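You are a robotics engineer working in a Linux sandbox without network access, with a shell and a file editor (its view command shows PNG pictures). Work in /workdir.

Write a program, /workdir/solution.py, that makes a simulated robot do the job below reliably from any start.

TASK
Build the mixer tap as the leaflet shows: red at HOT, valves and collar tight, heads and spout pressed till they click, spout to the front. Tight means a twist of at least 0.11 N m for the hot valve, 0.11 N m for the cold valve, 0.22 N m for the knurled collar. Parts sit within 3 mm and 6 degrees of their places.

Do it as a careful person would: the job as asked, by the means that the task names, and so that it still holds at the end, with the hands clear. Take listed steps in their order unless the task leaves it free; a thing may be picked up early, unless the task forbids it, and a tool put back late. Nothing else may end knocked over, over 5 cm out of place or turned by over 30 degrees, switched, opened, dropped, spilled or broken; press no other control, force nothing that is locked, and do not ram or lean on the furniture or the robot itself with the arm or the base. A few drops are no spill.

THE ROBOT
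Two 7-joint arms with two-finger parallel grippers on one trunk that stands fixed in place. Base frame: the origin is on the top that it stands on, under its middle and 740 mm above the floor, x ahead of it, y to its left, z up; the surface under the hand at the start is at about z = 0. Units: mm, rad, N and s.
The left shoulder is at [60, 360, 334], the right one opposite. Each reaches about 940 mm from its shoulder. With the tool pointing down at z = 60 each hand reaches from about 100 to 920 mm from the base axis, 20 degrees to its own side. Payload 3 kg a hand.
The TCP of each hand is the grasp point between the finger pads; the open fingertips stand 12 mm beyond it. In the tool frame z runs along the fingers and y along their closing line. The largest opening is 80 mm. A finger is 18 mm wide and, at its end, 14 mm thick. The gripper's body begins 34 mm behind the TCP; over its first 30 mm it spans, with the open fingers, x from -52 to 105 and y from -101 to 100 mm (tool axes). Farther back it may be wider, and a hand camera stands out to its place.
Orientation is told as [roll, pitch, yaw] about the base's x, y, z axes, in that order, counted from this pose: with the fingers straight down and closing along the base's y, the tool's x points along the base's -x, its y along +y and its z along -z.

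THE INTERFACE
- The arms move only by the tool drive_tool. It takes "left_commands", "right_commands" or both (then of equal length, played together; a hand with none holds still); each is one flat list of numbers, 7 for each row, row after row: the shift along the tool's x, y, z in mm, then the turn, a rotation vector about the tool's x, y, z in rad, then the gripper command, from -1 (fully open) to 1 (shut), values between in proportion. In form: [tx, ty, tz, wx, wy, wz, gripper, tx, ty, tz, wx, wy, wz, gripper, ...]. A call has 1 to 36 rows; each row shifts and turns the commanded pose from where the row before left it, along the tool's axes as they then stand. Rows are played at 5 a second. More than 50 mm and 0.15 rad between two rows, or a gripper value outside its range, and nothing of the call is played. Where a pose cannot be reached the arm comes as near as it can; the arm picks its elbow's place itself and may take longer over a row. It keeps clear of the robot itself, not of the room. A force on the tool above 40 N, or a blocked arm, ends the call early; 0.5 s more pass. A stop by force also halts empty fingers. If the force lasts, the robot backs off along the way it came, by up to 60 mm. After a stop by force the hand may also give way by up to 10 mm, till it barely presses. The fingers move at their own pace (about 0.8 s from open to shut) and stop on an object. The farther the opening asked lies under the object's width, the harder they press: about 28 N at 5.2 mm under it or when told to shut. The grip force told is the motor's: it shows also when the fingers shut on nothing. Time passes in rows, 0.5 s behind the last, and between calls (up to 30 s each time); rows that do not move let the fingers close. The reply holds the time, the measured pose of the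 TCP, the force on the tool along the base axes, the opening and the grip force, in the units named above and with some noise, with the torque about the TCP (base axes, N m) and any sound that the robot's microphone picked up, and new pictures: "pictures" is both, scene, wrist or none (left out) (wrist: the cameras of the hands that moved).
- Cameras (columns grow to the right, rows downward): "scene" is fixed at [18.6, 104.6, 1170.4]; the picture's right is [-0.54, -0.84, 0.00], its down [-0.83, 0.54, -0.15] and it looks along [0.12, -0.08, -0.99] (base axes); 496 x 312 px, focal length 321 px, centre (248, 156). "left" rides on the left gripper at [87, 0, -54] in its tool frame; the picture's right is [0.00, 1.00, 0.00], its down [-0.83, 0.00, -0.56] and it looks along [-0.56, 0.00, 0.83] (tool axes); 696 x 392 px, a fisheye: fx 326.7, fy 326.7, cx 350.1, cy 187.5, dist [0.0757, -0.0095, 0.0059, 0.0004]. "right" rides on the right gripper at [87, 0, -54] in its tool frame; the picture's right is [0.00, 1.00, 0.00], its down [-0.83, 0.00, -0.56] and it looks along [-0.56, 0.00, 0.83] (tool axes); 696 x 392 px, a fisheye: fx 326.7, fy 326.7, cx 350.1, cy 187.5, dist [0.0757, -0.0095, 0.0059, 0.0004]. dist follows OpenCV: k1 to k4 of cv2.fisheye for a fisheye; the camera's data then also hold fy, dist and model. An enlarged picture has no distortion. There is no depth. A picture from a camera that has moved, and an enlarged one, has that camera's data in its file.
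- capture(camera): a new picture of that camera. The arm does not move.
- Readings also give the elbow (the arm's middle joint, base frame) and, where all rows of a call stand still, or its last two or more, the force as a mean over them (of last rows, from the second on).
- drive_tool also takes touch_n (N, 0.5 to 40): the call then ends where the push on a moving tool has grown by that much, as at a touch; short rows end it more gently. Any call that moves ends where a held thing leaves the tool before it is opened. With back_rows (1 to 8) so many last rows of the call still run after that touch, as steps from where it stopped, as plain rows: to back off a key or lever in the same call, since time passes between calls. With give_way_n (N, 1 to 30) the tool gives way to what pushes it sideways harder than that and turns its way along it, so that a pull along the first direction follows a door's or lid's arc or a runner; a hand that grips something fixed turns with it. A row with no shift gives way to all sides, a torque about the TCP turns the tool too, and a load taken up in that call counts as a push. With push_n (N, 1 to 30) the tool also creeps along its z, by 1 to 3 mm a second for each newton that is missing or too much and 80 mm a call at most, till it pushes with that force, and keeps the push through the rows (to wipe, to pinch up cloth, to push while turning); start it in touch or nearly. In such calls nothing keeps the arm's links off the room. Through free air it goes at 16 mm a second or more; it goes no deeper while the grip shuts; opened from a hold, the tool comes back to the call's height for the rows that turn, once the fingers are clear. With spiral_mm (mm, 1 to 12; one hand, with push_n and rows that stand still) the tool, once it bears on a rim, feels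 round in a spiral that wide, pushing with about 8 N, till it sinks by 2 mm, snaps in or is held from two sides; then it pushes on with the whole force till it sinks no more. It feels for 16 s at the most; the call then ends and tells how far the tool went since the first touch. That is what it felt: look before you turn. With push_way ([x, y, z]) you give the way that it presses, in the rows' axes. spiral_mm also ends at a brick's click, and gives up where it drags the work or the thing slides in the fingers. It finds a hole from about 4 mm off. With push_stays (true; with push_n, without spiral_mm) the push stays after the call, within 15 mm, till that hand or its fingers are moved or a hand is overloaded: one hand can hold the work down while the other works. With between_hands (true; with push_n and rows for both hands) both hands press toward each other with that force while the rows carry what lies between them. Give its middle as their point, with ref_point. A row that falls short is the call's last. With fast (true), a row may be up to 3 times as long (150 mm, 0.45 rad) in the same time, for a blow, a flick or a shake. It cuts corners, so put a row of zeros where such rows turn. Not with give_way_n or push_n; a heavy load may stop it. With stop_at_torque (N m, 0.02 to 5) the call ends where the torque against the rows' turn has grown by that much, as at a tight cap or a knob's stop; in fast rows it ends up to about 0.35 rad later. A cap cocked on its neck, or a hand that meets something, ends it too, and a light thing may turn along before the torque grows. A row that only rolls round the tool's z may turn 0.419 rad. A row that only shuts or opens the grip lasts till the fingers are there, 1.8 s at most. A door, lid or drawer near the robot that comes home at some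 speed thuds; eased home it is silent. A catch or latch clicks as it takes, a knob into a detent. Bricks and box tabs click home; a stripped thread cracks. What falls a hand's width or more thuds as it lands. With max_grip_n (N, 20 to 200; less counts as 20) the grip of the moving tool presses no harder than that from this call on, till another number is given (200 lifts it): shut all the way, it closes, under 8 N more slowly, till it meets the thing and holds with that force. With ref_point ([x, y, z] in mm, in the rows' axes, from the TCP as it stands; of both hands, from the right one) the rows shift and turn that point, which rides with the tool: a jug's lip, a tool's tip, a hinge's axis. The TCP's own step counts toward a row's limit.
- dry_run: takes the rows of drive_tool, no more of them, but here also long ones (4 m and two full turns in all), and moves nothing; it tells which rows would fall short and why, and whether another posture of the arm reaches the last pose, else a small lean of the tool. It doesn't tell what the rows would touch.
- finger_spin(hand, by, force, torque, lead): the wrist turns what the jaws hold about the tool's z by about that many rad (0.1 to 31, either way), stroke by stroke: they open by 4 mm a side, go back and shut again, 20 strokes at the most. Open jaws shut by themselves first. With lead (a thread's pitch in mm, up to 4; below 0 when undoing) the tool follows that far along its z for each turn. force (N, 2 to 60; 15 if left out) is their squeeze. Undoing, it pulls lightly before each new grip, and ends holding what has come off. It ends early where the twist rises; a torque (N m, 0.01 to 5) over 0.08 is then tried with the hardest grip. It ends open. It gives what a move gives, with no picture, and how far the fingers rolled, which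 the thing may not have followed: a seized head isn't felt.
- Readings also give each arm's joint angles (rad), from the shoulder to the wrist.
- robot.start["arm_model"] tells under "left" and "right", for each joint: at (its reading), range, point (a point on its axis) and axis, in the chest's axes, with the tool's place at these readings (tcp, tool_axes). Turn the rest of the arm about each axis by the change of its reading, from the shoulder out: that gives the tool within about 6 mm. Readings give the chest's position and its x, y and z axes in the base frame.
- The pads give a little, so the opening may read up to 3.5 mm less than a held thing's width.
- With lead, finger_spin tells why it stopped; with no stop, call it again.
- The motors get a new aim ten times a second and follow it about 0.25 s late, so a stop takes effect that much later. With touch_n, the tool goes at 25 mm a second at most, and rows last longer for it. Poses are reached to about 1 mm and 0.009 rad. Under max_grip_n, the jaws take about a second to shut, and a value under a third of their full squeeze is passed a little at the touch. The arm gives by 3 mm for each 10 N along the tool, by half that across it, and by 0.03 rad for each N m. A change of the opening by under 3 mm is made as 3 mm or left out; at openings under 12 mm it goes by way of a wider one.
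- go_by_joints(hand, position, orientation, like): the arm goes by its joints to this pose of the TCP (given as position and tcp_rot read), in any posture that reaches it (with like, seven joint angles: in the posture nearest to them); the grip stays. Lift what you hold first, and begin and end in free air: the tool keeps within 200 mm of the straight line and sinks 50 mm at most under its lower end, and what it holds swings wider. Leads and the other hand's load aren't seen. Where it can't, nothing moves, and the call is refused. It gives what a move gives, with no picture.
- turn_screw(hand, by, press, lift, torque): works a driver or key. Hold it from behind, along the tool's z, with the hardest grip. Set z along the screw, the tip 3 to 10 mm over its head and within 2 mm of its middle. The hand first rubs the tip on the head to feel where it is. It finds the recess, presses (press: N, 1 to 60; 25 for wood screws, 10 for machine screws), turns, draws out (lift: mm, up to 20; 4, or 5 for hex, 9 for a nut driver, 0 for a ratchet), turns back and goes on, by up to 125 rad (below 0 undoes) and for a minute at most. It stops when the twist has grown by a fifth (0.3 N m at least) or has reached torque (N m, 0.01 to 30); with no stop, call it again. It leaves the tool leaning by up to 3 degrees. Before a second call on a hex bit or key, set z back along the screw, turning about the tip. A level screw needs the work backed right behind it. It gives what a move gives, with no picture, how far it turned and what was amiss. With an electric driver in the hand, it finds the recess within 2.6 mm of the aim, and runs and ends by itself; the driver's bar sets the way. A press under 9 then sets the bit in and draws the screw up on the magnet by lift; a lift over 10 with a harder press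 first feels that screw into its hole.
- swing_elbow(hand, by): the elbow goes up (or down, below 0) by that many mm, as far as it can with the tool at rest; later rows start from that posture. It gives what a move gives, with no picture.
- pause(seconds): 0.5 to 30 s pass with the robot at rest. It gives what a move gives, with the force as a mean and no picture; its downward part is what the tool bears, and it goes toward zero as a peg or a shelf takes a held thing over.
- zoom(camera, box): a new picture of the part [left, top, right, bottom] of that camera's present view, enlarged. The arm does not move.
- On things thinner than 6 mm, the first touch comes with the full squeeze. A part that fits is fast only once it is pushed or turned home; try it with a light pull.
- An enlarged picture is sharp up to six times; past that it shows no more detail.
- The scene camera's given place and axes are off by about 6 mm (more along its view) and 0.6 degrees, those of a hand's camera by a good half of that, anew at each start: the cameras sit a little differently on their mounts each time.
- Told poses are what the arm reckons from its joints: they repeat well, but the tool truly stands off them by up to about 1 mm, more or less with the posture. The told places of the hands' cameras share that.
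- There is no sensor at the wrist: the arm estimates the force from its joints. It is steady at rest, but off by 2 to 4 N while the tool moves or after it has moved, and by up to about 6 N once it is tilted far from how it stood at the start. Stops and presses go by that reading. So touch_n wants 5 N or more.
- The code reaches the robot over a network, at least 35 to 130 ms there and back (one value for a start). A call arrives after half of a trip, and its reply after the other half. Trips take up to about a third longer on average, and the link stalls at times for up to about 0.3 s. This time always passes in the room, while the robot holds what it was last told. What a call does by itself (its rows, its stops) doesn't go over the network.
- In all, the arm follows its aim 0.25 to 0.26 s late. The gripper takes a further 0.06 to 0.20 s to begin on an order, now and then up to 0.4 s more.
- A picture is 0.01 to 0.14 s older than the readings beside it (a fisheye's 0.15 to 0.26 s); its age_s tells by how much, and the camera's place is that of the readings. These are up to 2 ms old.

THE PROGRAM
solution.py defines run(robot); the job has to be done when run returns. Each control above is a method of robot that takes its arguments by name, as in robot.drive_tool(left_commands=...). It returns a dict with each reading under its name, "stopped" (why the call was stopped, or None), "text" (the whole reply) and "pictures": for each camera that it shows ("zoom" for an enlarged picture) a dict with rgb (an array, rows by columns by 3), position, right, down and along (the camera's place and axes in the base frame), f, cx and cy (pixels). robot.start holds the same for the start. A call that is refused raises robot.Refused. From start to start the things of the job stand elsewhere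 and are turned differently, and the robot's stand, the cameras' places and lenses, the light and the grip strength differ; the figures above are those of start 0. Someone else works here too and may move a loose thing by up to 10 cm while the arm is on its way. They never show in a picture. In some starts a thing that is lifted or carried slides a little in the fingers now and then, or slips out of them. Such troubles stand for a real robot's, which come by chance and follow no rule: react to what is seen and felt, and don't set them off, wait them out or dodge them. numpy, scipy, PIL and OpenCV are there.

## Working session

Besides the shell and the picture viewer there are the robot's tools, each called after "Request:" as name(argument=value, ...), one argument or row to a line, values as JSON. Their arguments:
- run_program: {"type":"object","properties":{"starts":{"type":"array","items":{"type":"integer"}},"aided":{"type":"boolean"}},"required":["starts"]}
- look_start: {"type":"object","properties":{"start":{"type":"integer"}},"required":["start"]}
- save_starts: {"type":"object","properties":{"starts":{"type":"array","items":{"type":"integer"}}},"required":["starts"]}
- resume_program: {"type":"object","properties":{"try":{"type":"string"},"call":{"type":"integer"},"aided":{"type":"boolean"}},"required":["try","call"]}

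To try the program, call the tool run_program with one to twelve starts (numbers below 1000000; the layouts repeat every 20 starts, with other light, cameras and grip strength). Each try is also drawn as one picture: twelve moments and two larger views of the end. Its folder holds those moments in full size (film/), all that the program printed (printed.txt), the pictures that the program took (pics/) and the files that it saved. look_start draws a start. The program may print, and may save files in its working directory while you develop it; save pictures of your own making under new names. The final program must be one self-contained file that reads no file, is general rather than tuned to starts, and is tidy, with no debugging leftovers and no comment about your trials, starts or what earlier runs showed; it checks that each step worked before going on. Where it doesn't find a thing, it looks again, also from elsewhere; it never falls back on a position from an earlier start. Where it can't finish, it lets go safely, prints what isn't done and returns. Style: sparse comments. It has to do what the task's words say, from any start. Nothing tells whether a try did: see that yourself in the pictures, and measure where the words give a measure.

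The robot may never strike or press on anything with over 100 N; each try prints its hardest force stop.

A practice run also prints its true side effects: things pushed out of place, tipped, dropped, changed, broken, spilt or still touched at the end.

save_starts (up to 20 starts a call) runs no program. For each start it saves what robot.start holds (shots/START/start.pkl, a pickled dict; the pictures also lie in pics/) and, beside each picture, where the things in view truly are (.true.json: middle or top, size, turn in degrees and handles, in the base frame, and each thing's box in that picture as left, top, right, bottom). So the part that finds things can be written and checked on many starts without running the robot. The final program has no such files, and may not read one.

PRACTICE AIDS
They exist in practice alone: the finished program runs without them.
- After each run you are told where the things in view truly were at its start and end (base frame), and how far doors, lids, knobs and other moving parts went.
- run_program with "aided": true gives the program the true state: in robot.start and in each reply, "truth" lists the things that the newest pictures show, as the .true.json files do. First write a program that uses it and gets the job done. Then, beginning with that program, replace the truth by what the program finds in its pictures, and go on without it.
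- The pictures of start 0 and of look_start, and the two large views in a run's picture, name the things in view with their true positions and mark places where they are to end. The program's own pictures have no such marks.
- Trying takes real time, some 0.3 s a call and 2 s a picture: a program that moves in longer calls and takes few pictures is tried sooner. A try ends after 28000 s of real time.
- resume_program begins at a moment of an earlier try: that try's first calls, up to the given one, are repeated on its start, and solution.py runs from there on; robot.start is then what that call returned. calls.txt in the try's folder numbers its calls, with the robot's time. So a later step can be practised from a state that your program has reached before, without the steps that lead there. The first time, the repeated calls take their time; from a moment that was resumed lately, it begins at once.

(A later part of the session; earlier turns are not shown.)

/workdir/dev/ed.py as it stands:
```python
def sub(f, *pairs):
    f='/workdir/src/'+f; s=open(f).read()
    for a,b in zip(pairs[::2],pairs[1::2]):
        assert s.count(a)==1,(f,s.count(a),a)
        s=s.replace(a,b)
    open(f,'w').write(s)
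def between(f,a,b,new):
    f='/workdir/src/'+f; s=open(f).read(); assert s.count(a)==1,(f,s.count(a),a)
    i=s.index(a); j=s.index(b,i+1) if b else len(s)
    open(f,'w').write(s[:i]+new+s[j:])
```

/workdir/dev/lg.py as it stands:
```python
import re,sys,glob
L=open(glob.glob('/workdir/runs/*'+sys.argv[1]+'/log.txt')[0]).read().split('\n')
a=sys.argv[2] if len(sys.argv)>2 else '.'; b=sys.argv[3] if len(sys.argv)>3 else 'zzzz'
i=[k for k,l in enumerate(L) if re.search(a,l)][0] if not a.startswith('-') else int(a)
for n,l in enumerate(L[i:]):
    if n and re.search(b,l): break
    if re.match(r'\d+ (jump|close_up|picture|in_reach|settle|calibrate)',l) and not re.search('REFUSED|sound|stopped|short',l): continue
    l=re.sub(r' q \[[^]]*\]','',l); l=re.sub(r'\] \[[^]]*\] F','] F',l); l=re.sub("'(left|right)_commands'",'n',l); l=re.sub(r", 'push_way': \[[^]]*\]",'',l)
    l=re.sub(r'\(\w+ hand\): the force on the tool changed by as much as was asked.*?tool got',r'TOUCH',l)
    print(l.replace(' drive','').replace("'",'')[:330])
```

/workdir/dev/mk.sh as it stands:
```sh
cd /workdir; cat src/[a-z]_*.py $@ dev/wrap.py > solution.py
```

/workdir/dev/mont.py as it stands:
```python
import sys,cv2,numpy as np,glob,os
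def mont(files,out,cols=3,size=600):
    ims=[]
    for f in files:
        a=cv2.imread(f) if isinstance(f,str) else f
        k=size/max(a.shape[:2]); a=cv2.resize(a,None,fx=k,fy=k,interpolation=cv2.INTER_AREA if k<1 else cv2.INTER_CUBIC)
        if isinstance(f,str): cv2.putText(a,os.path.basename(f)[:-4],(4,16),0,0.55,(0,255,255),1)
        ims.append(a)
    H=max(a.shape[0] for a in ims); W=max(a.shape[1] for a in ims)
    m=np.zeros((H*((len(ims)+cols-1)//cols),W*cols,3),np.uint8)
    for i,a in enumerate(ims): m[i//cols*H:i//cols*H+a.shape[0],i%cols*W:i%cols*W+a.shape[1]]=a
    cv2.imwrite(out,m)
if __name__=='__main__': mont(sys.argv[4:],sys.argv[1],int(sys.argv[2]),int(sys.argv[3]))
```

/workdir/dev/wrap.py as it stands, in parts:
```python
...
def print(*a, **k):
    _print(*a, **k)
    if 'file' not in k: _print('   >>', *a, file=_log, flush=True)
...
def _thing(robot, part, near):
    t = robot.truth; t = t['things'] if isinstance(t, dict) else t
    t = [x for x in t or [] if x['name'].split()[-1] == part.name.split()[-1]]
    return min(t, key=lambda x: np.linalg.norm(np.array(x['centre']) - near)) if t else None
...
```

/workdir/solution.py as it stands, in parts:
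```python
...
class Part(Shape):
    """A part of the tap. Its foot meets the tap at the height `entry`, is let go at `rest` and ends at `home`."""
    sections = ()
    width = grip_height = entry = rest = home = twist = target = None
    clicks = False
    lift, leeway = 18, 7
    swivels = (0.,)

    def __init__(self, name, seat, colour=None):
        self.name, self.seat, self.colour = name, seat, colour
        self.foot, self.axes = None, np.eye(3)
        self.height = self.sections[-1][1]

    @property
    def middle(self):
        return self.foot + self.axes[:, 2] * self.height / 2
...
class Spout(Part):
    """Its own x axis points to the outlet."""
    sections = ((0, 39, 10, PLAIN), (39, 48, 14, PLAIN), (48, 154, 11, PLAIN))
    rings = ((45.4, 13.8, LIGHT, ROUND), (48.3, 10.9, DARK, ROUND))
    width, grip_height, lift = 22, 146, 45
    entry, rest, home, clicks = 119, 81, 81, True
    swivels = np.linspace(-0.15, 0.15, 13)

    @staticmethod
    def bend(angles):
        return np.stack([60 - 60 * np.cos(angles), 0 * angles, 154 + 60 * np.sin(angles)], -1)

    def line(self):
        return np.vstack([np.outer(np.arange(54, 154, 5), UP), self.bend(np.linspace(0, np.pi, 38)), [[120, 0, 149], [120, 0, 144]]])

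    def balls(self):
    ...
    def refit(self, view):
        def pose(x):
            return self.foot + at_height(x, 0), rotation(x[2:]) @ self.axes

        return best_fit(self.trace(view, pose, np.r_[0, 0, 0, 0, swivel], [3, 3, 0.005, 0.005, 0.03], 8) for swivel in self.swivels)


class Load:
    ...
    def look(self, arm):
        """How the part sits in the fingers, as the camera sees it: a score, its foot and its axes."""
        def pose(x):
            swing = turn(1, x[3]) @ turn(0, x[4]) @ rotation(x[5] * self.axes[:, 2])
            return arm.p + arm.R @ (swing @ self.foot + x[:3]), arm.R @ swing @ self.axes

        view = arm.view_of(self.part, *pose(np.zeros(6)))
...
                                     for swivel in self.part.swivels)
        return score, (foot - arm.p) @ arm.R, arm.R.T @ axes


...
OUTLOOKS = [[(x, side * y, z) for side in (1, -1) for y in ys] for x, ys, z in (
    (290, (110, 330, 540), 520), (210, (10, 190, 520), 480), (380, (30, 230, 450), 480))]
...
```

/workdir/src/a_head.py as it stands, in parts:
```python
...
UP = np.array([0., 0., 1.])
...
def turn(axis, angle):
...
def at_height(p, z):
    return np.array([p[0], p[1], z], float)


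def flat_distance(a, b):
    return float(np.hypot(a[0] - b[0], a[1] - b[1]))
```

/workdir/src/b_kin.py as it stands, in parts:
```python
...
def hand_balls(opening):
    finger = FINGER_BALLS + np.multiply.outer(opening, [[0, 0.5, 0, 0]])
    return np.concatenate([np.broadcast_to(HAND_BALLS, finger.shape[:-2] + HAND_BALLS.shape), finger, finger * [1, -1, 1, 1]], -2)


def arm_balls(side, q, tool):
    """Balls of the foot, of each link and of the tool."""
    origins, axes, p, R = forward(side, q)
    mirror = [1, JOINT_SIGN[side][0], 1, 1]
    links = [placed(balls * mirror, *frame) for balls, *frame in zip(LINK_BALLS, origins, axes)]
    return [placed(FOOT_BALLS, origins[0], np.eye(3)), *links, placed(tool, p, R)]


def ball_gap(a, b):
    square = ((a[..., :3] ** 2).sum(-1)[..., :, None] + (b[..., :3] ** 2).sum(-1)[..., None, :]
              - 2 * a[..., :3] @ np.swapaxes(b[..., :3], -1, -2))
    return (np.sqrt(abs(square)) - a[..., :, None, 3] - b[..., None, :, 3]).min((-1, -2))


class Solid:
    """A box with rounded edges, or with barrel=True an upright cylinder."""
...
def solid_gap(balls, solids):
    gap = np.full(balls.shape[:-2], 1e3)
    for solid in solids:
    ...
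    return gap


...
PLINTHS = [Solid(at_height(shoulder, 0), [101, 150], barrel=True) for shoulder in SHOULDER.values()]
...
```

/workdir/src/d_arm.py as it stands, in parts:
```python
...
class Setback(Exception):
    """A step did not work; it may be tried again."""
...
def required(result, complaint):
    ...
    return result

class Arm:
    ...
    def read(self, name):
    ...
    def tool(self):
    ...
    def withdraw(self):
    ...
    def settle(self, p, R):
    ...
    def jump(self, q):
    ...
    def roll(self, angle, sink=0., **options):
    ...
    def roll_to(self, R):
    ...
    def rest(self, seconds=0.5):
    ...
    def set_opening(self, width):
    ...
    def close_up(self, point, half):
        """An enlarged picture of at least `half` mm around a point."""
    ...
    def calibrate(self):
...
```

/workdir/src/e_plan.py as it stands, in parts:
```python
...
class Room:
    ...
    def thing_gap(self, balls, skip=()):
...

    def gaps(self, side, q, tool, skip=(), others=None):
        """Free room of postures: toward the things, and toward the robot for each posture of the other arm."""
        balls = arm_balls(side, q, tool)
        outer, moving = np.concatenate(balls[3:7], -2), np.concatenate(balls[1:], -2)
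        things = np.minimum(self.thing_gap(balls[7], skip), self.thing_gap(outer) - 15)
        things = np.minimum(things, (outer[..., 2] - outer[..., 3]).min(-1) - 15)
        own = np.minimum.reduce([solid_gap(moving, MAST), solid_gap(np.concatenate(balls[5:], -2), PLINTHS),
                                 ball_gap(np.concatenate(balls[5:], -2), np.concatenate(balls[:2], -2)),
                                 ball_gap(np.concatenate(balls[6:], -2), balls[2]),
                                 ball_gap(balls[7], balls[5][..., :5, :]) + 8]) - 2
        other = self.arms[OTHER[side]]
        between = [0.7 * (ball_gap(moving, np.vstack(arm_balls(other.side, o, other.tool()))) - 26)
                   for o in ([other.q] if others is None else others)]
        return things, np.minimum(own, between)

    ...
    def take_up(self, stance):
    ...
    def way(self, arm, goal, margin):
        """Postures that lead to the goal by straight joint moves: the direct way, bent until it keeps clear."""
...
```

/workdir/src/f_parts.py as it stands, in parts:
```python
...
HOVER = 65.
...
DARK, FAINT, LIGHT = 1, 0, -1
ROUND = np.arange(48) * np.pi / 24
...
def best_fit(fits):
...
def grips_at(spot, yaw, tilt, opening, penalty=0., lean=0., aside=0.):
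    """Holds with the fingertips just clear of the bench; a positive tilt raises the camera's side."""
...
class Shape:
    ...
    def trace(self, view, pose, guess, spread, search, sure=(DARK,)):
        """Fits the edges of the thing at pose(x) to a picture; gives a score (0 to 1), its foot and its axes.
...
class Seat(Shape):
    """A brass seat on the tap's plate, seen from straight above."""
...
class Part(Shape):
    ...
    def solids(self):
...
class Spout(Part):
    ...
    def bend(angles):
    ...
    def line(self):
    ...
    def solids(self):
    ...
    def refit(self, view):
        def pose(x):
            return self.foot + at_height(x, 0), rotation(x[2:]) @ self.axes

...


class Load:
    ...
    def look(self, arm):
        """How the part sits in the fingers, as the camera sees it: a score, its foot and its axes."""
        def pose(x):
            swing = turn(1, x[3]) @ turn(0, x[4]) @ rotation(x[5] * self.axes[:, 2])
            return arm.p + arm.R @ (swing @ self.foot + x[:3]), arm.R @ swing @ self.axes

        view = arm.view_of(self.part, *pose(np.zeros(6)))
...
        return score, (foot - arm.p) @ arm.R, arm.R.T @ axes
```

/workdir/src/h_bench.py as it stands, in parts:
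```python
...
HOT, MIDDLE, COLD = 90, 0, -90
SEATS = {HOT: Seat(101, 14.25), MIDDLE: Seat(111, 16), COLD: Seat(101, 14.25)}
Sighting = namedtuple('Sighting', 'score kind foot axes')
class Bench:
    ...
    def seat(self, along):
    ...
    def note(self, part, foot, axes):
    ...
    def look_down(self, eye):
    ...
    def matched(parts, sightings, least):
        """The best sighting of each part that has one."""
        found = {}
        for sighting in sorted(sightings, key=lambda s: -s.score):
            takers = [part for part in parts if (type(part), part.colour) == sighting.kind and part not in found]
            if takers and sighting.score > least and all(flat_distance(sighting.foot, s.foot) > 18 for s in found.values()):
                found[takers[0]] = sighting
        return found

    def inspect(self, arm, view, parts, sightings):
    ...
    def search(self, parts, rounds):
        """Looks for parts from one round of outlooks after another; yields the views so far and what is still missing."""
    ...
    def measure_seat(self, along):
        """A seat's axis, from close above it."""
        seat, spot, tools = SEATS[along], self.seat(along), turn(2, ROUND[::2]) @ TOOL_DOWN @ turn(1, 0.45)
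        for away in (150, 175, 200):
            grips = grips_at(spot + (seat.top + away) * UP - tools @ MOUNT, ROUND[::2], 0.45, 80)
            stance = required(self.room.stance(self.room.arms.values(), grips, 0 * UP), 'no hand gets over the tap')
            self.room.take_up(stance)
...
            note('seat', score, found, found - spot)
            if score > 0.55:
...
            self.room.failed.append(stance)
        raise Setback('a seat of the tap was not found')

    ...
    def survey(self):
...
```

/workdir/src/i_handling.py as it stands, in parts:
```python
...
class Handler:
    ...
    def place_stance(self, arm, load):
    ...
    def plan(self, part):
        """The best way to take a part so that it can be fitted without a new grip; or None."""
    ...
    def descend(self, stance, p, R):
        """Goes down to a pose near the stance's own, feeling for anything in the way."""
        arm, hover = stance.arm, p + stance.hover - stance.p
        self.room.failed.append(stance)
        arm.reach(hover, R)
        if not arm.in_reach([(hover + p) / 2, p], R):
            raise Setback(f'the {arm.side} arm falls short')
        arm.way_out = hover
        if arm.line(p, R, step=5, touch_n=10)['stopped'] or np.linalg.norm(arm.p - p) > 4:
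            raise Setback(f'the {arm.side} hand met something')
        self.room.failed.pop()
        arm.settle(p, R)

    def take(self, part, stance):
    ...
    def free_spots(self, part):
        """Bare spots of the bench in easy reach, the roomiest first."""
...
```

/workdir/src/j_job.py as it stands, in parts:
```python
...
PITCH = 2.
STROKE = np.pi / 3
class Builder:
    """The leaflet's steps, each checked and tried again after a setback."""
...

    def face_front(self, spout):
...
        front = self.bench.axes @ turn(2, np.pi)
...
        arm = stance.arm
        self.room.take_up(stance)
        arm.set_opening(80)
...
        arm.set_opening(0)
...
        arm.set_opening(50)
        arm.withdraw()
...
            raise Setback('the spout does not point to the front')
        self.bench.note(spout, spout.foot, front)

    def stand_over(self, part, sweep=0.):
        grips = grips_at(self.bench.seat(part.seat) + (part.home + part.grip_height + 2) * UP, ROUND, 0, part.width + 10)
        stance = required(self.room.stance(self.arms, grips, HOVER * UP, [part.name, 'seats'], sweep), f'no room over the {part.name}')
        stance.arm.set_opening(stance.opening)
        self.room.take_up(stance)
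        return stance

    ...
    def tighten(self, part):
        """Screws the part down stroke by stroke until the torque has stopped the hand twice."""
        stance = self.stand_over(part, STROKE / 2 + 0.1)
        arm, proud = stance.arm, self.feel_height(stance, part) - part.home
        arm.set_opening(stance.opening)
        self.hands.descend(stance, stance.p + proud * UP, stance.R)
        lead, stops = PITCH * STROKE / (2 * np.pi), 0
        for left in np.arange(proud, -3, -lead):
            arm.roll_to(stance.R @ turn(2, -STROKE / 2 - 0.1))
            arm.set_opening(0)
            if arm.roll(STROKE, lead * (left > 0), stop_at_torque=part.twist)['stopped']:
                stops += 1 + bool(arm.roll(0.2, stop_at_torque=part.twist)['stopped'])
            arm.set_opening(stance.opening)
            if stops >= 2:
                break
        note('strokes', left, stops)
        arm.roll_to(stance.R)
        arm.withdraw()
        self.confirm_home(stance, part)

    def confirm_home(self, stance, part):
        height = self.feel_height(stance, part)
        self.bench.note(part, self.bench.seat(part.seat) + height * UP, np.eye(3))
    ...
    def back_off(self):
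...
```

```bash
cd /workdir/dev && python - <<'E'
from ed import *
sub('h_bench.py','HOT: Seat(101, 14), MIDDLE: Seat(111, 16), COLD: Seat(101, 14)','HOT: Seat(101, 14.25), MIDDLE: Seat(111, 16), COLD: Seat(101, 14.25)',
'''            score, found, _ = seat.trace(stance.arm.close_up(spot + seat.top * UP, 30), upright, spot[:2], [4, 4], 8, (LIGHT,))
''','''            view = stance.arm.close_up(spot + seat.top * UP, 30)
            score, found, _ = seat.trace(view, lambda x: (x, np.eye(3)), spot, [4, 4, 3], 8, (LIGHT,))
''','''                return found
''','''                return at_height(found, 0)
''')
between('j_job.py','    def face_front(','    def stand_over(','''    def face_front(self, spout):
        """Fingers that close on the bend, over the tap's middle line, swing the outlet to the front."""
        front = self.bench.axes @ turn(2, np.pi)
        spot = self.bench.seat(MIDDLE) + (spout.home + 3) * UP + front @ spout.bend(np.array(2.1))
        grips = grips_at(spot, np.arctan2(front[1, 0], front[0, 0]) + np.pi * np.arange(6), [0, 0, 0.3, 0.3, -0.3, -0.3], 80)
        stance = required(self.room.stance(self.arms, grips, HOVER * UP, [spout.name]), 'no room over the spout')
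        arm = stance.arm
        self.room.take_up(stance)
        arm.set_opening(80)
        self.hands.descend(stance, stance.p, stance.R)
        arm.set_opening(0)
        arm.settle(stance.p, stance.R)
        centred = abs(arm.opening - spout.width) < 3 and abs((arm.p - spot) @ front[:, 1]) < 2
        note('front', arm.p - spot, arm.opening, arm.read('contact_force'))
        arm.set_opening(50)
        arm.withdraw()
        if not centred:
            raise Setback('the spout does not point to the front')
        self.bench.note(spout, spout.foot, front)

''')
sub('f_parts.py','''    swivels = (0.,)
''','','''    swivels = np.linspace(-0.15, 0.15, 13)
''','',
'''return best_fit(self.trace(view, pose, np.r_[0, 0, 0, 0, swivel], [3, 3, 0.005, 0.005, 0.03], 8) for swivel in self.swivels)''',
'''return self.trace(view, pose, np.zeros(5), [3, 3, 0.005, 0.005, 0.01], 8)''',
'''        score, foot, axes = best_fit(self.part.trace(view, pose, np.r_[np.zeros(5), swivel], [2, 0.5, 2, 0.1, 0.02, 0.03], 6, ())
                                     for swivel in self.part.swivels)
''','''        score, foot, axes = self.part.trace(view, pose, np.zeros(6), [2, 0.5, 2, 0.1, 0.01, 0.01], 6, ())
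''')
E
python - <<'E'
from lib import *
print('outlet yaw',[round(float(np.degrees(pickle.load(open(glob.glob(d+'state_*')[0],'rb'))['parts']['spout'][1][1,0])),1) for d in sorted(glob.glob('/workdir/runs/0[23][15]_*/')) if glob.glob(d+'state_*')])
E
for s in 5 9; do python lg.py 031_start$s '===== cold valve' 'DONE' | grep -E '# (felt|strokes|short)|roll<tighten.*stopped' | cut -c1-24,60-135 | head -9; done; grep -E '^(600|601) ' ../runs/031_start11/log.txt | cut -c1-330; python lg.py 031_start12 '^62[89]' '^65[2-9]' | grep -E '#|set_op' | cut -c1-120;  python lg.py 031_start13 '^62[2-9]' '^65[2-9]' | grep -E '#|set_op' | cut -c1-120
```

```text
outlet yaw [-0.2, -0.1, 1.8, 0.3, -0.2, 0.7, -1.4, 1.5, -0.4, -0.6, 1.9, 0.9, 1.5, 0.7, 0.3, -0.3, 0.0, 1.1, -0.7, 1.0, 0.7, -2.9, 0.4]
   # short [-0.19 -0.18 
   # felt cold valve 90.
252 roll<tighten l {n: 19, 10.2, 123.2] F [-0.2, -1.6, 2.6] Tz -0.06 w 20.6 stopped in row 5 (left h
265 roll<tighten l {n: 18, 9.6, 122.4] F [0.3, 1.1, 2.6] Tz 0.2 w 23.5 stopped in row 10 (left hand)
   # strokes 1.67 2
   # felt cold valve 85.
   # felt cold valve 86.
314 roll<tighten l {n: 11, 10.2, 120.6] F [0.0, -0.4, 1.3] Tz 0.27 w 21.0 stopped in row 5 (left han
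319 roll<tighten l {n: 15, 10.1, 120.6] F [0.2, -1.0, 1.0] Tz -0.08 w 20.6 stopped in row 4 (left ha
   # short [ 0.46 -0.24 
   # felt cold valve 89.
369 roll<tighten r {n: 15, 110.1, 124.5] F [0.4, 0.5, 1.9] Tz 0.02 w 23.7 stopped in row 5 (right ha
386 roll<tighten r {n: 11, 109.7, 124.1] F [0.9, -0.2, 2.3] Tz 0.16 w 20.7 stopped in row 10 (right 
   # strokes 3.47 2
   # felt cold valve 87.
   # felt cold valve 87.
430 roll<tighten r {n: 15, 109.9, 121.1] F [0.8, 1.6, 1.9] Tz 0.16 w 21.0 stopped in row 8 (right ha
455 roll<tighten r {n: 11, 109.8, 121.4] F [-1.0, -0.2, 1.4] Tz -0.02 w 20.7 stopped in row 6 (right
600 in_reach<descend<take dry_r r  every row is in reach
601 line<descend<take drive r {'right_commands': 13, 'touch_n': 10} 904.0 [232.7, -333.9, 52.4] [0.002, 0.597, -0.572] F [-1.8, -0.1, -1.5] Tz 0.04 w 55.2 q [-1.7  -0.2   1.8   3.    0.78  0.79 -0.12] the right forearm leant on something, up to 41 N stopped in row 8 (right hand): the arm was blocked; the commanded pose is now th
   # DONE bush [274.81 100.65  90.7 ] ([275.0, 100.0, 103.0], -146.0, 0, [90.0, 115.0])
629 set_opening<back_off r  955.6 [274.4, 100.4, 185.8] F [-0.8, -0.6, -0.9] Tz -0.08 w 14.0
   # ===== collar None
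   # move_out collar -1.95
630 set_opening<take<move_out r  971.8 [274.3, 100.4, 185.8] F [-0.8, -0.6, -0.8] Tz -0.08 w 54.0
   # look collar 0.72 [100.87  -8.19   0.  ] [0.28 0.92 0.  ] [ 1.   -0.09  0.  ] [0. 0. 1.]
640 set_opening<take<move_out r  985.5 [102.7, -7.6, 20.7] F [0.0, -0.2, -0.7] Tz 0.09 w 0.0
   # SETBACK the fingers missed the collar
641 set_opening<back_off r  986.8 [102.7, -7.6, 20.7] F [-0.1, -0.2, -0.7] Tz 0.08 w 14.0
644 set_opening<look_down<search r  992.8 [250.0, -8.1, 390.2] F [-0.1, 1.0, -0.3] Tz 0.06 w 80.0
   # ===== collar -0.87
649 set_opening<take<fetch l  998.3 [391.7, 360.2, 739.0] F [-1.2, -1.0, -0.7] Tz -0.01 w 58.3
   # short [-0.79  0.62  9.2 ]
625 set_opening<let_go<insert r  981.5 [275.2, 110.8, 145.9] F [0.2, 0.9, 1.8] Tz 0.37 w 58.2
   # DONE cold head [275.41 111.01 126.1 ] ([275.0, 110.0, 143.0], -121.0, 0, [126.0, 159.0])
   # ===== bush -0.37
629 set_opening<take<fetch r  986.4 [275.8, 108.7, 197.4] F [0.6, 0.0, 0.2] Tz 0.25 w 45.1
   # look bush 0.82 [362.26 348.79   0.  ] [-1.28  0.37  0.  ] [ 1. -0.  0.] [0. 0. 1.]
637 set_opening<take<fetch r  998.3 [362.5, 348.4, 29.8] F [1.2, -0.2, 2.5] Tz 0.13 w 0.0
   # SETBACK the fingers missed the bush
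638 set_opening<back_off r  999.4 [362.4, 348.3, 29.7] F [1.2, -0.1, 2.4] Tz 0.13 w 14.1
645 set_opening<look_down<search l  1013.5 [402.5, 348.9, 390.3] F [-1.7, 3.9, -0.8] Tz 0.13 w 79.8
```

```bash
cd /workdir/dev && python - <<'E'
from lib import *
import re
L=open('/workdir/runs/031_start9/log.txt').read().split('\n')
print(*[('%s%s/%s%s'%('|' if 'roll_to' in l else '',re.search(r'Tz (\S+)',l)[1],re.search(r' w (\S+)',l)[1][:2],'!'+re.search(r'row (\d+)',l)[1] if 'stopped' in l else '')) for l in L if re.match(r'(4[1-5]\d|36\d|37[0-2]) (roll|set_op)',l) and ' w 3' not in l])
L=open('/workdir/runs/031_start11/log.txt').read().split('\n')
st=pickle.load(open(max((f for f in glob.glob('/workdir/runs/031_start11/state_*') if int(f.split('_')[-1][:-4])<600),key=lambda f:int(f.split('_')[-1][:-4])),'rb'))
for l in L:
    if re.match(r'(59[5-9]|601) ',l) and ' q [' in l:
        q=np.array(re.search(r' q \[([^]]*)',l)[1].split(),float); B=arm_balls('right',q,hand_balls(55))
        print(l[:9],q,sorted((round(float(solid_gap(B[k],[Solid(*s) for s in v]))),k,n) for k in range(3,8) for n,v in st['solids'].items() if n!='cold head')[:2],sorted((round(float(ball_gap(B[i],B[j]))),i,j) for i in (5,6,7) for j in (0,1,2,3) if (i,j)!=(5,3))[:2],[round(float(solid_gap(B[k],PLINTHS))) for k in (5,6,7)])
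E
```

```text
-0.04/23 0.16/24 0.0/24 0.01/24 -0.27/23 0.02/23!5 -0.03/23 0.0/22 -0.01/21 -0.09/21 -0.08/21 0.05/21 0.17/21 0.03/21 -0.06/21 -0.19/21 0.16/21!8 -0.17/21 -0.16/21 0.05/21 0.12/21 -0.08/21 -0.04/20 -0.08/20 0.16/20 -0.14/20 -0.16/20 0.02/20 -0.13/20 -0.02/20!6 0.01/21!2
595 jump< [-1.74  0.69  1.25  2.67 -0.72  1.42  1.04] [(96, 7, 'block'), (107, 7, 'spout')] [(90, 5, 2), (115, 7, 2)] [190, 207, 84]
596 line< [-1.11 -0.25  1.18  3.01  0.66  0.92 -0.07] [(20, 7, 'spout'), (26, 5, 'spout')] [(44, 6, 2), (65, 5, 2)] [155, 139, 39]
599 line< [-1.12 -0.23  1.18  3.01  0.67  0.91 -0.05] [(21, 7, 'spout'), (27, 5, 'spout')] [(44, 6, 2), (65, 5, 2)] [154, 137, 40]
601 line< [-1.7  -0.2   1.8   3.    0.78  0.79 -0.12] [(-1, 5, 'spout'), (28, 7, 'spout')] [(40, 6, 2), (68, 7, 0)] [134, 114, 25]
```

```bash
cd /workdir/dev && python - <<'E'
from ed import *
sub('i_handling.py','''        if arm.line(p, R, step=5, touch_n=10)['stopped'] or np.linalg.norm(arm.p - p) > 4:
            raise Setback(f'the {arm.side} hand met something')
''','''        for point in np.linspace(hover, p, 2 if self.room.link_gap(arm) > 70 else 7)[1:]:
            if arm.line(point, R, step=5, touch_n=10)['stopped'] or np.linalg.norm(arm.p - point) > 4:
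                raise Setback(f'the {arm.side} hand met something')
            if self.room.link_gap(arm) < 10:
                raise Setback(f'the {arm.side} arm swings too near to something')
''')
sub('e_plan.py','''    def gaps(self, side''','''    def link_gap(self, arm):
        return self.thing_gap(np.vstack(arm_balls(arm.side, arm.q, arm.tool())[3:7]))

    def gaps(self, side''')
between('j_job.py','''        lead, stops = PITCH''','''        self.confirm_home(stance, part)

    def confirm''','''        lead, stops = PITCH * STROKE / (2 * np.pi), 0
        for left in np.arange(proud, -3, -lead):
            arm.roll_to(stance.R @ turn(2, -STROKE / 2 - 0.1))
            arm.set_opening(0)
            stops = stops + 1 if arm.roll(STROKE, lead * (left > 0), stop_at_torque=part.twist)['stopped'] else 0
            while 0 < stops < 3 and arm.roll(0.3, stop_at_torque=part.twist)['stopped']:
                stops += 1
            arm.set_opening(stance.opening)
            if stops == 3:
                break
        note('strokes', left, stops)
        arm.roll_to(stance.R)
        arm.withdraw()
        if stops < 3:
            raise Setback(f'the {part.name} does not get tight')
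''')
sub('j_job.py','has stopped the hand twice.','has stopped the hand three times running.')
E
cat > ../tmp/exp.py <<'E'

def _test(self):
    for arm in self.arms: arm.calibrate()
    b, H, room = self.bench, self.hands, self.room
    b.survey(); rng = np.random.default_rng(int(self.robot.start['left_position'][0] * 10)); dropped = []
    parts = sum(self.stages[1:], []); _pk.dump(dict(parts={p.name: (p.foot, p.axes) for p in sum(self.stages, [])}, solids={k: [(s.centre, s.half, s.axes, s.radius, s.barrel) for s in v] for k, v in room.solids.items()}), open('before.pkl', 'wb'))
    def true(part, near):
        x = _thing(self.robot, part, near); return x and np.array(x['centre'])
    for part in parts:
        try:
            self.back_off(); plan = H.plan(part)
            if not plan or plan.merit < -1.8: continue
            arm = H.take(part, plan.pick)
            if isinstance(part, Spout):
                goal = room.way(arm, H.place_stance(arm, arm.load).posture, 40)[0]; arm.jump(arm.q + (goal - arm.q) * rng.uniform(0, 0.5))
            else:
                spots = H.free_spots(part); spot = spots[rng.integers(min(len(spots), 8))]
                room.take_up(required(room.stance([arm], grips_at(spot + rng.uniform(110, 170) * UP, ROUND[::2], rng.choice([-0.7, 0.9, 1.3]), 80), 0 * UP), 'no drop'))
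            part.foot = arm.p; arm.load = None; arm.set_opening(80); arm.rest(3)
        except (Setback, self.robot.Refused) as e:
            note('SETBACK', e)
            for arm in self.arms: arm.load = None
            self.back_off()
        try:
            room.solids.pop(part.name, None)
            if isinstance(part, Spout): room.solids['x'] = [Solid(at_height(part.foot, 0), [150, 150, 150])]; arm.line(arm.p + 80 * UP, arm.R)
            c = part.foot
            for dx, dy in ((0, 0), (-60, 130)):
                arm, view = b.look_down((np.clip(c[0] + dx, 210, 420), np.clip(c[1] + dy, -600, 600), 480))
                T = self.robot.truth; T = T['things'] if isinstance(T, dict) else T
                T = [t for t in T if t['name'].split()[-1] == part.name.split()[-1] and (part.colour is None or t['name'][:3] == part.name[:3]) and not any(flat_distance(t['centre'], o.middle) < 12 for o in parts if o is not part)]
                if T: c = np.array(T[0]['centre']); arm.close_up(c, 50)
            if not T: note('LOST', part.name); continue
            note('REST', part.name, T[0]['centre'], T[0]['tilt'], T[0]['foot_top_z'], 'from', part.foot.round())
            part.foot, part.axes = c - part.height / 2 * UP, np.eye(3)
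            if isinstance(part, Spout): continue
            room.solids[part.name] = part.solids()
            for tilt, away in ((0.5, 130), (0., 85)):
                st = room.stance(self.arms, grips_at(c + away * UP, rng.uniform(0, 7, 4), tilt, 80), 0 * UP)
                if st: room.take_up(st); st.arm.close_up(c, 40)
        except (Setback, self.robot.Refused) as e: note('SETBACK', e)
    for eye in OUTLOOKS[0] + OUTLOOKS[2]: b.look_down(eye)
    self.undone = []
Builder.build = _test
E
cd .. && sh dev/mk.sh tmp/exp.py; rm -rf runs/00* runs/01*/pics runs/02*/pics runs/031*/pics; du -sh runs
```

```text
1.9G	runs
```

Request:
run_program(
  starts=[2,4,7,10,16,17],
  aided=true,
)

```text
start 2: the program ran to its end; ended at 560 s after 458 calls; force stops 0; side effects: none; picture: runs/032_start2/film.png
truly, at the start (base frame, mm): valve shroud middle [112.0, 108.0, 22.0], turned 117.0 degrees; valve shroud middle [384.0, 203.0, 22.0], turned -145.0 degrees; spout bush middle [148.0, 224.0, 13.0], turned -162.0 degrees; hot valve middle [442.0, 341.0, 11.0], turned 73.0 degrees; hot tap head middle [400.0, -371.0, 16.0], turned -119.0 degrees; cold valve middle [315.0, 263.0, 33.0], turned -90.0 degrees; cold tap head middle [289.0, -351.0, 16.0], turned -76.0 degrees; knurled collar middle [131.0, -226.0, 10.0], turned -77.0 degrees; swan neck spout middle [317.0, -250.0, 115.0], turned -90.0 degrees; leaflet middle [594.0, 8.0, 133.0], turned -71.0 degrees
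truly, at the end (base frame, mm):

start 4: the program ran to its end; ended at 564 s after 407 calls; force stops 0; side effects: none; picture: runs/032_start4/film.png
truly, at the start (base frame, mm): valve shroud middle [95.0, 95.0, 22.0], turned 105.0 degrees; valve shroud middle [366.0, 206.0, 22.0], turned -32.0 degrees; spout bush middle [92.0, 179.0, 13.0], turned -63.0 degrees; hot valve middle [333.0, 481.0, 11.0], turned 149.0 degrees; hot tap head middle [296.0, -206.0, 16.0], turned -81.0 degrees; cold valve middle [315.0, 363.0, 33.0], turned -90.0 degrees; cold tap head middle [121.0, -114.0, 16.0], turned 153.0 degrees; knurled collar middle [137.0, -42.0, 10.0], turned -76.0 degrees; swan neck spout middle [317.0, -150.0, 115.0], turned -90.0 degrees; leaflet middle [608.0, 133.0, 133.0], turned -91.0 degrees
truly, at the end (base frame, mm): valve shroud middle [162.0, 148.0, 20.0], turned -141.0 degrees; valve shroud middle [366.0, 206.0, 22.0], turned -32.0 degrees; spout bush middle [470.0, 496.0, 13.0], turned -133.0 degrees; hot valve middle [333.0, 481.0, 11.0], turned 149.0 degrees; hot tap head middle [306.0, -453.0, 21.0], turned -37.0 degrees; cold valve middle [315.0, 363.0, 33.0], turned -90.0 degrees; cold tap head middle [452.0, -376.0, 21.0], turned 35.0 degrees; knurled collar middle [139.0, -47.0, 10.0], turned -71.0 degrees; swan neck spout middle [348.0, -88.0, 31.0], turned -40.0 degrees

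start 7: the program ran to its end; ended at 507 s after 372 calls; force stops 0; side effects: none; picture: runs/032_start7/film.png
truly, at the start (base frame, mm): valve shroud middle [371.0, 166.0, 22.0], turned 5.0 degrees; valve shroud middle [149.0, 253.0, 22.0], turned -2.0 degrees; spout bush middle [110.0, 122.0, 13.0], turned -8.0 degrees; hot valve middle [315.0, 418.0, 33.0], turned -90.0 degrees; hot tap head middle [431.0, -225.0, 16.0], turned -89.0 degrees; cold valve middle [315.0, 363.0, 33.0], turned -90.0 degrees; cold tap head middle [134.0, -128.0, 16.0], turned -127.0 degrees; knurled collar middle [161.0, 11.0, 10.0], turned -90.0 degrees; swan neck spout middle [317.0, -150.0, 115.0], turned -90.0 degrees; leaflet middle [543.0, 196.0, 133.0], turned -86.0 degrees; thread tape reel middle [740.0, -410.0, 8.0], turned -90.0 degrees
truly, at the end (base frame, mm):

start 10: the program ran to its end; ended at 633 s after 516 calls; force stops 0; side effects: mx knob cold was dropped, not set down; mx shroud0 was dropped, not set down; mx knob hot was dropped, not set down; mx spout was dropped, not set down; picture: runs/032_start10/film.png
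truly, at the start (base frame, mm): valve shroud middle [220.0, 111.0, 22.0], turned 141.0 degrees; valve shroud middle [135.0, 174.0, 22.0], turned 104.0 degrees; hot valve middle [315.0, 218.0, 33.0], turned -90.0 degrees; hot tap head middle [395.0, -475.0, 16.0], turned -170.0 degrees; cold valve middle [300.0, 100.0, 11.0], turned 53.0 degrees; cold tap head middle [279.0, -442.0, 16.0], turned -69.0 degrees; knurled collar middle [85.0, -204.0, 10.0], turned -58.0 degrees; swan neck spout middle [317.0, -350.0, 115.0], turned -90.0 degrees; leaflet middle [565.0, -156.0, 133.0], turned -76.0 degrees
truly, at the end (base frame, mm):

start 16: the program ran to its end; ended at 600 s after 469 calls; force stops 0; side effects: none; picture: runs/032_start16/film.png
truly, at the start (base frame, mm): valve shroud middle [80.0, 134.0, 22.0], turned -34.0 degrees; valve shroud middle [464.0, 243.0, 22.0], turned 94.0 degrees; spout bush middle [370.0, 232.0, 13.0], turned -101.0 degrees; hot valve middle [413.0, 551.0, 11.0], turned 21.0 degrees; hot tap head middle [358.0, -241.0, 16.0], turned -118.0 degrees; cold valve middle [315.0, 363.0, 33.0], turned -90.0 degrees; cold tap head middle [105.0, -190.0, 16.0], turned -130.0 degrees; knurled collar middle [114.0, -97.0, 10.0], turned -105.0 degrees; swan neck spout middle [317.0, -150.0, 115.0], turned -90.0 degrees; leaflet middle [605.0, 54.0, 133.0], turned -91.0 degrees; thread tape reel middle [740.0, -410.0, 8.0], turned -90.0 degrees
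truly, at the end (base frame, mm): valve shroud middle [79.0, 134.0, 22.0], turned -35.0 degrees; valve shroud middle [464.0, 243.0, 22.0], turned 94.0 degrees; spout bush middle [394.0, 324.0, 13.0], turned -56.0 degrees; hot valve middle [413.0, 551.0, 11.0], turned 21.0 degrees; hot tap head middle [171.0, -326.0, 21.0], turned -74.0 degrees; cold valve middle [315.0, 363.0, 33.0], turned -90.0 degrees; cold tap head middle [323.0, -473.0, 21.0], turned -36.0 degrees; knurled collar middle [115.0, -97.0, 10.0], turned -105.0 degrees; swan neck spout middle [492.0, -9.0, 13.0], turned -131.0 degrees

start 17: the program ran to its end; ended at 660 s after 443 calls; force stops 0; side effects: mx shroud0 was dropped, not set down; mx knob hot was dropped, not set down; mx spout was dropped, not set down; mx shroud1 was dropped, not set down; picture: runs/032_start17/film.png
truly, at the start (base frame, mm): valve shroud middle [321.0, -5.0, 22.0], turned -171.0 degrees; valve shroud middle [320.0, 128.0, 22.0], turned 175.0 degrees; spout bush middle [8.0, 195.0, 13.0], turned 42.0 degrees; hot valve middle [265.0, 368.0, 33.0], turned -90.0 degrees; hot tap head middle [267.0, -295.0, 16.0], turned -71.0 degrees; cold valve middle [265.0, 313.0, 33.0], turned -90.0 degrees; cold tap head middle [92.0, -167.0, 16.0], turned -67.0 degrees; knurled collar middle [163.0, -175.0, 10.0], turned -90.0 degrees; swan neck spout middle [267.0, -200.0, 115.0], turned -90.0 degrees; leaflet middle [534.0, -19.0, 133.0], turned -79.0 degrees; thread tape reel middle [690.0, -460.0, 8.0], turned -90.0 degrees
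truly, at the end (base frame, mm): valve shroud middle [496.0, -261.0, 27.0], turned -107.0 degrees; valve shroud middle [307.0, 234.0, 20.0], turned -125.0 degrees; spout bush middle [-54.0, 135.0, 13.0], turned 45.0 degrees; hot valve middle [265.0, 368.0, 33.0], turned -90.0 degrees; hot tap head middle [334.0, -433.0, 16.0], turned 2.0 degrees; cold valve middle [265.0, 313.0, 33.0], turned -90.0 degrees; cold tap head middle [92.0, -167.0, 16.0], turned -67.0 degrees; knurled collar middle [163.0, -175.0, 10.0], turned -90.0 degrees; swan neck spout middle [322.0, -98.0, 59.0], turned 139.0 degrees
```

```bash
cd /workdir && grep -hE '# (REST|LOST)' runs/032_*/log.txt | sed 's/   # REST //; s/hot //; s/cold //; s/\.0//g; s/  */ /g' | sort
```

```text
bush [-54, 135, 13] 0 [0, 25] from [ 7. 194. 0.]
bush [148, 224, 13] 0 [0, 25] from [148. 224. 0.]
bush [190, 245, 13] 0 [0, 25] from [451. 220. 126.]
bush [394, 324, 13] 0 [0, 25] from [449. 420. 123.]
bush [470, 496, 13] 0 [0, 25] from [450. 460. 160.]
bush [691, -310, 14] 83 [-3, 32] from [ 530. -220. 137.]
collar [115, -97, 10] 0 [0, 20] from [114. -97. 0.]
collar [131, -226, 10] 0 [0, 20] from [ 130. -225. 0.]
collar [139, -47, 10] 0 [0, 20] from [137. -42. 0.]
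collar [151, 7, 74] 0 [64, 84] from [ 409. -460. 118.]
collar [163, -175, 10] 0 [0, 20] from [ 164. -175. 0.]
collar [85, -204, 10] 0 [0, 20] from [530. 220. 158.]
head [170, -325, 21] 92 [-4, 47] from [ 289. -301. 127.]
head [220, -482, 21] 90 [-3, 45] from [ 290. -380. 112.]
head [289, -360, 80] 0 [64, 97] from [ 290. -460. 159.]
head [293, -456, 78] 0 [62, 94] from [ 330. -500. 162.]
head [306, -453, 21] 90 [-8, 50] from [ 330. -299. 118.]
head [323, -473, 21] 90 [-8, 50] from [ 370. -340. 118.]
head [334, -433, 16] 180 [0, 33] from [ 290. -420. 147.]
head [417, -325, 16] 0 [0, 33] from [ 451. -340. 129.]
head [452, -376, 21] 90 [-3, 45] from [ 290. -300. 156.]
head [557, -497, 16] 0 [0, 33] from [ 450. -460. 117.]
head [600, -559, 21] 90 [-3, 45] from [ 370. -580. 163.]
head [92, -167, 16] 0 [0, 33] from [ 91. -167. 0.]
shroud [102, 158, 22] 0 [0, 43] from [110. 109. 0.]
shroud [162, 148, 20] 90 [-6, 45] from [251. 40. 207.]
shroud [307, 234, 20] 90 [0, 39] from [490. 340. 170.]
shroud [334, 397, 20] 90 [-6, 45] from [530. 420. 137.]
shroud [358, 366, 20] 90 [-6, 45] from [330. 420. 160.]
shroud [366, 206, 22] 0 [0, 43] from [366. 206. 0.]
shroud [371, 166, 22] 0 [0, 43] from [371. 166. 0.]
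shroud [464, 243, 22] 0 [0, 43] from [464. 243. 0.]
shroud [496, -261, 27] 131 [-8, 62] from [ 370. -381. 148.]
shroud [582, 391, 20] 90 [-6, 45] from [450. 220. 165.]
shroud [79, 134, 22] 0 [0, 43] from [ 80. 134. 0.]
spout [317, -150, 115] 2 [-1, 230] from [415. -40. 205.]
spout [317, -250, 115] 2 [-1, 230] from [375. -84. 234.]
spout [317, -350, 115] 2 [-1, 230] from [ 389. -198. 233.]
spout [322, -98, 59] 90 [29, 89] from [355. -72. 214.]
spout [348, -88, 31] 87 [-7, 69] from [416. -38. 206.]
spout [492, -9, 13] 91 [-3, 28] from [367. 27. 250.]
```

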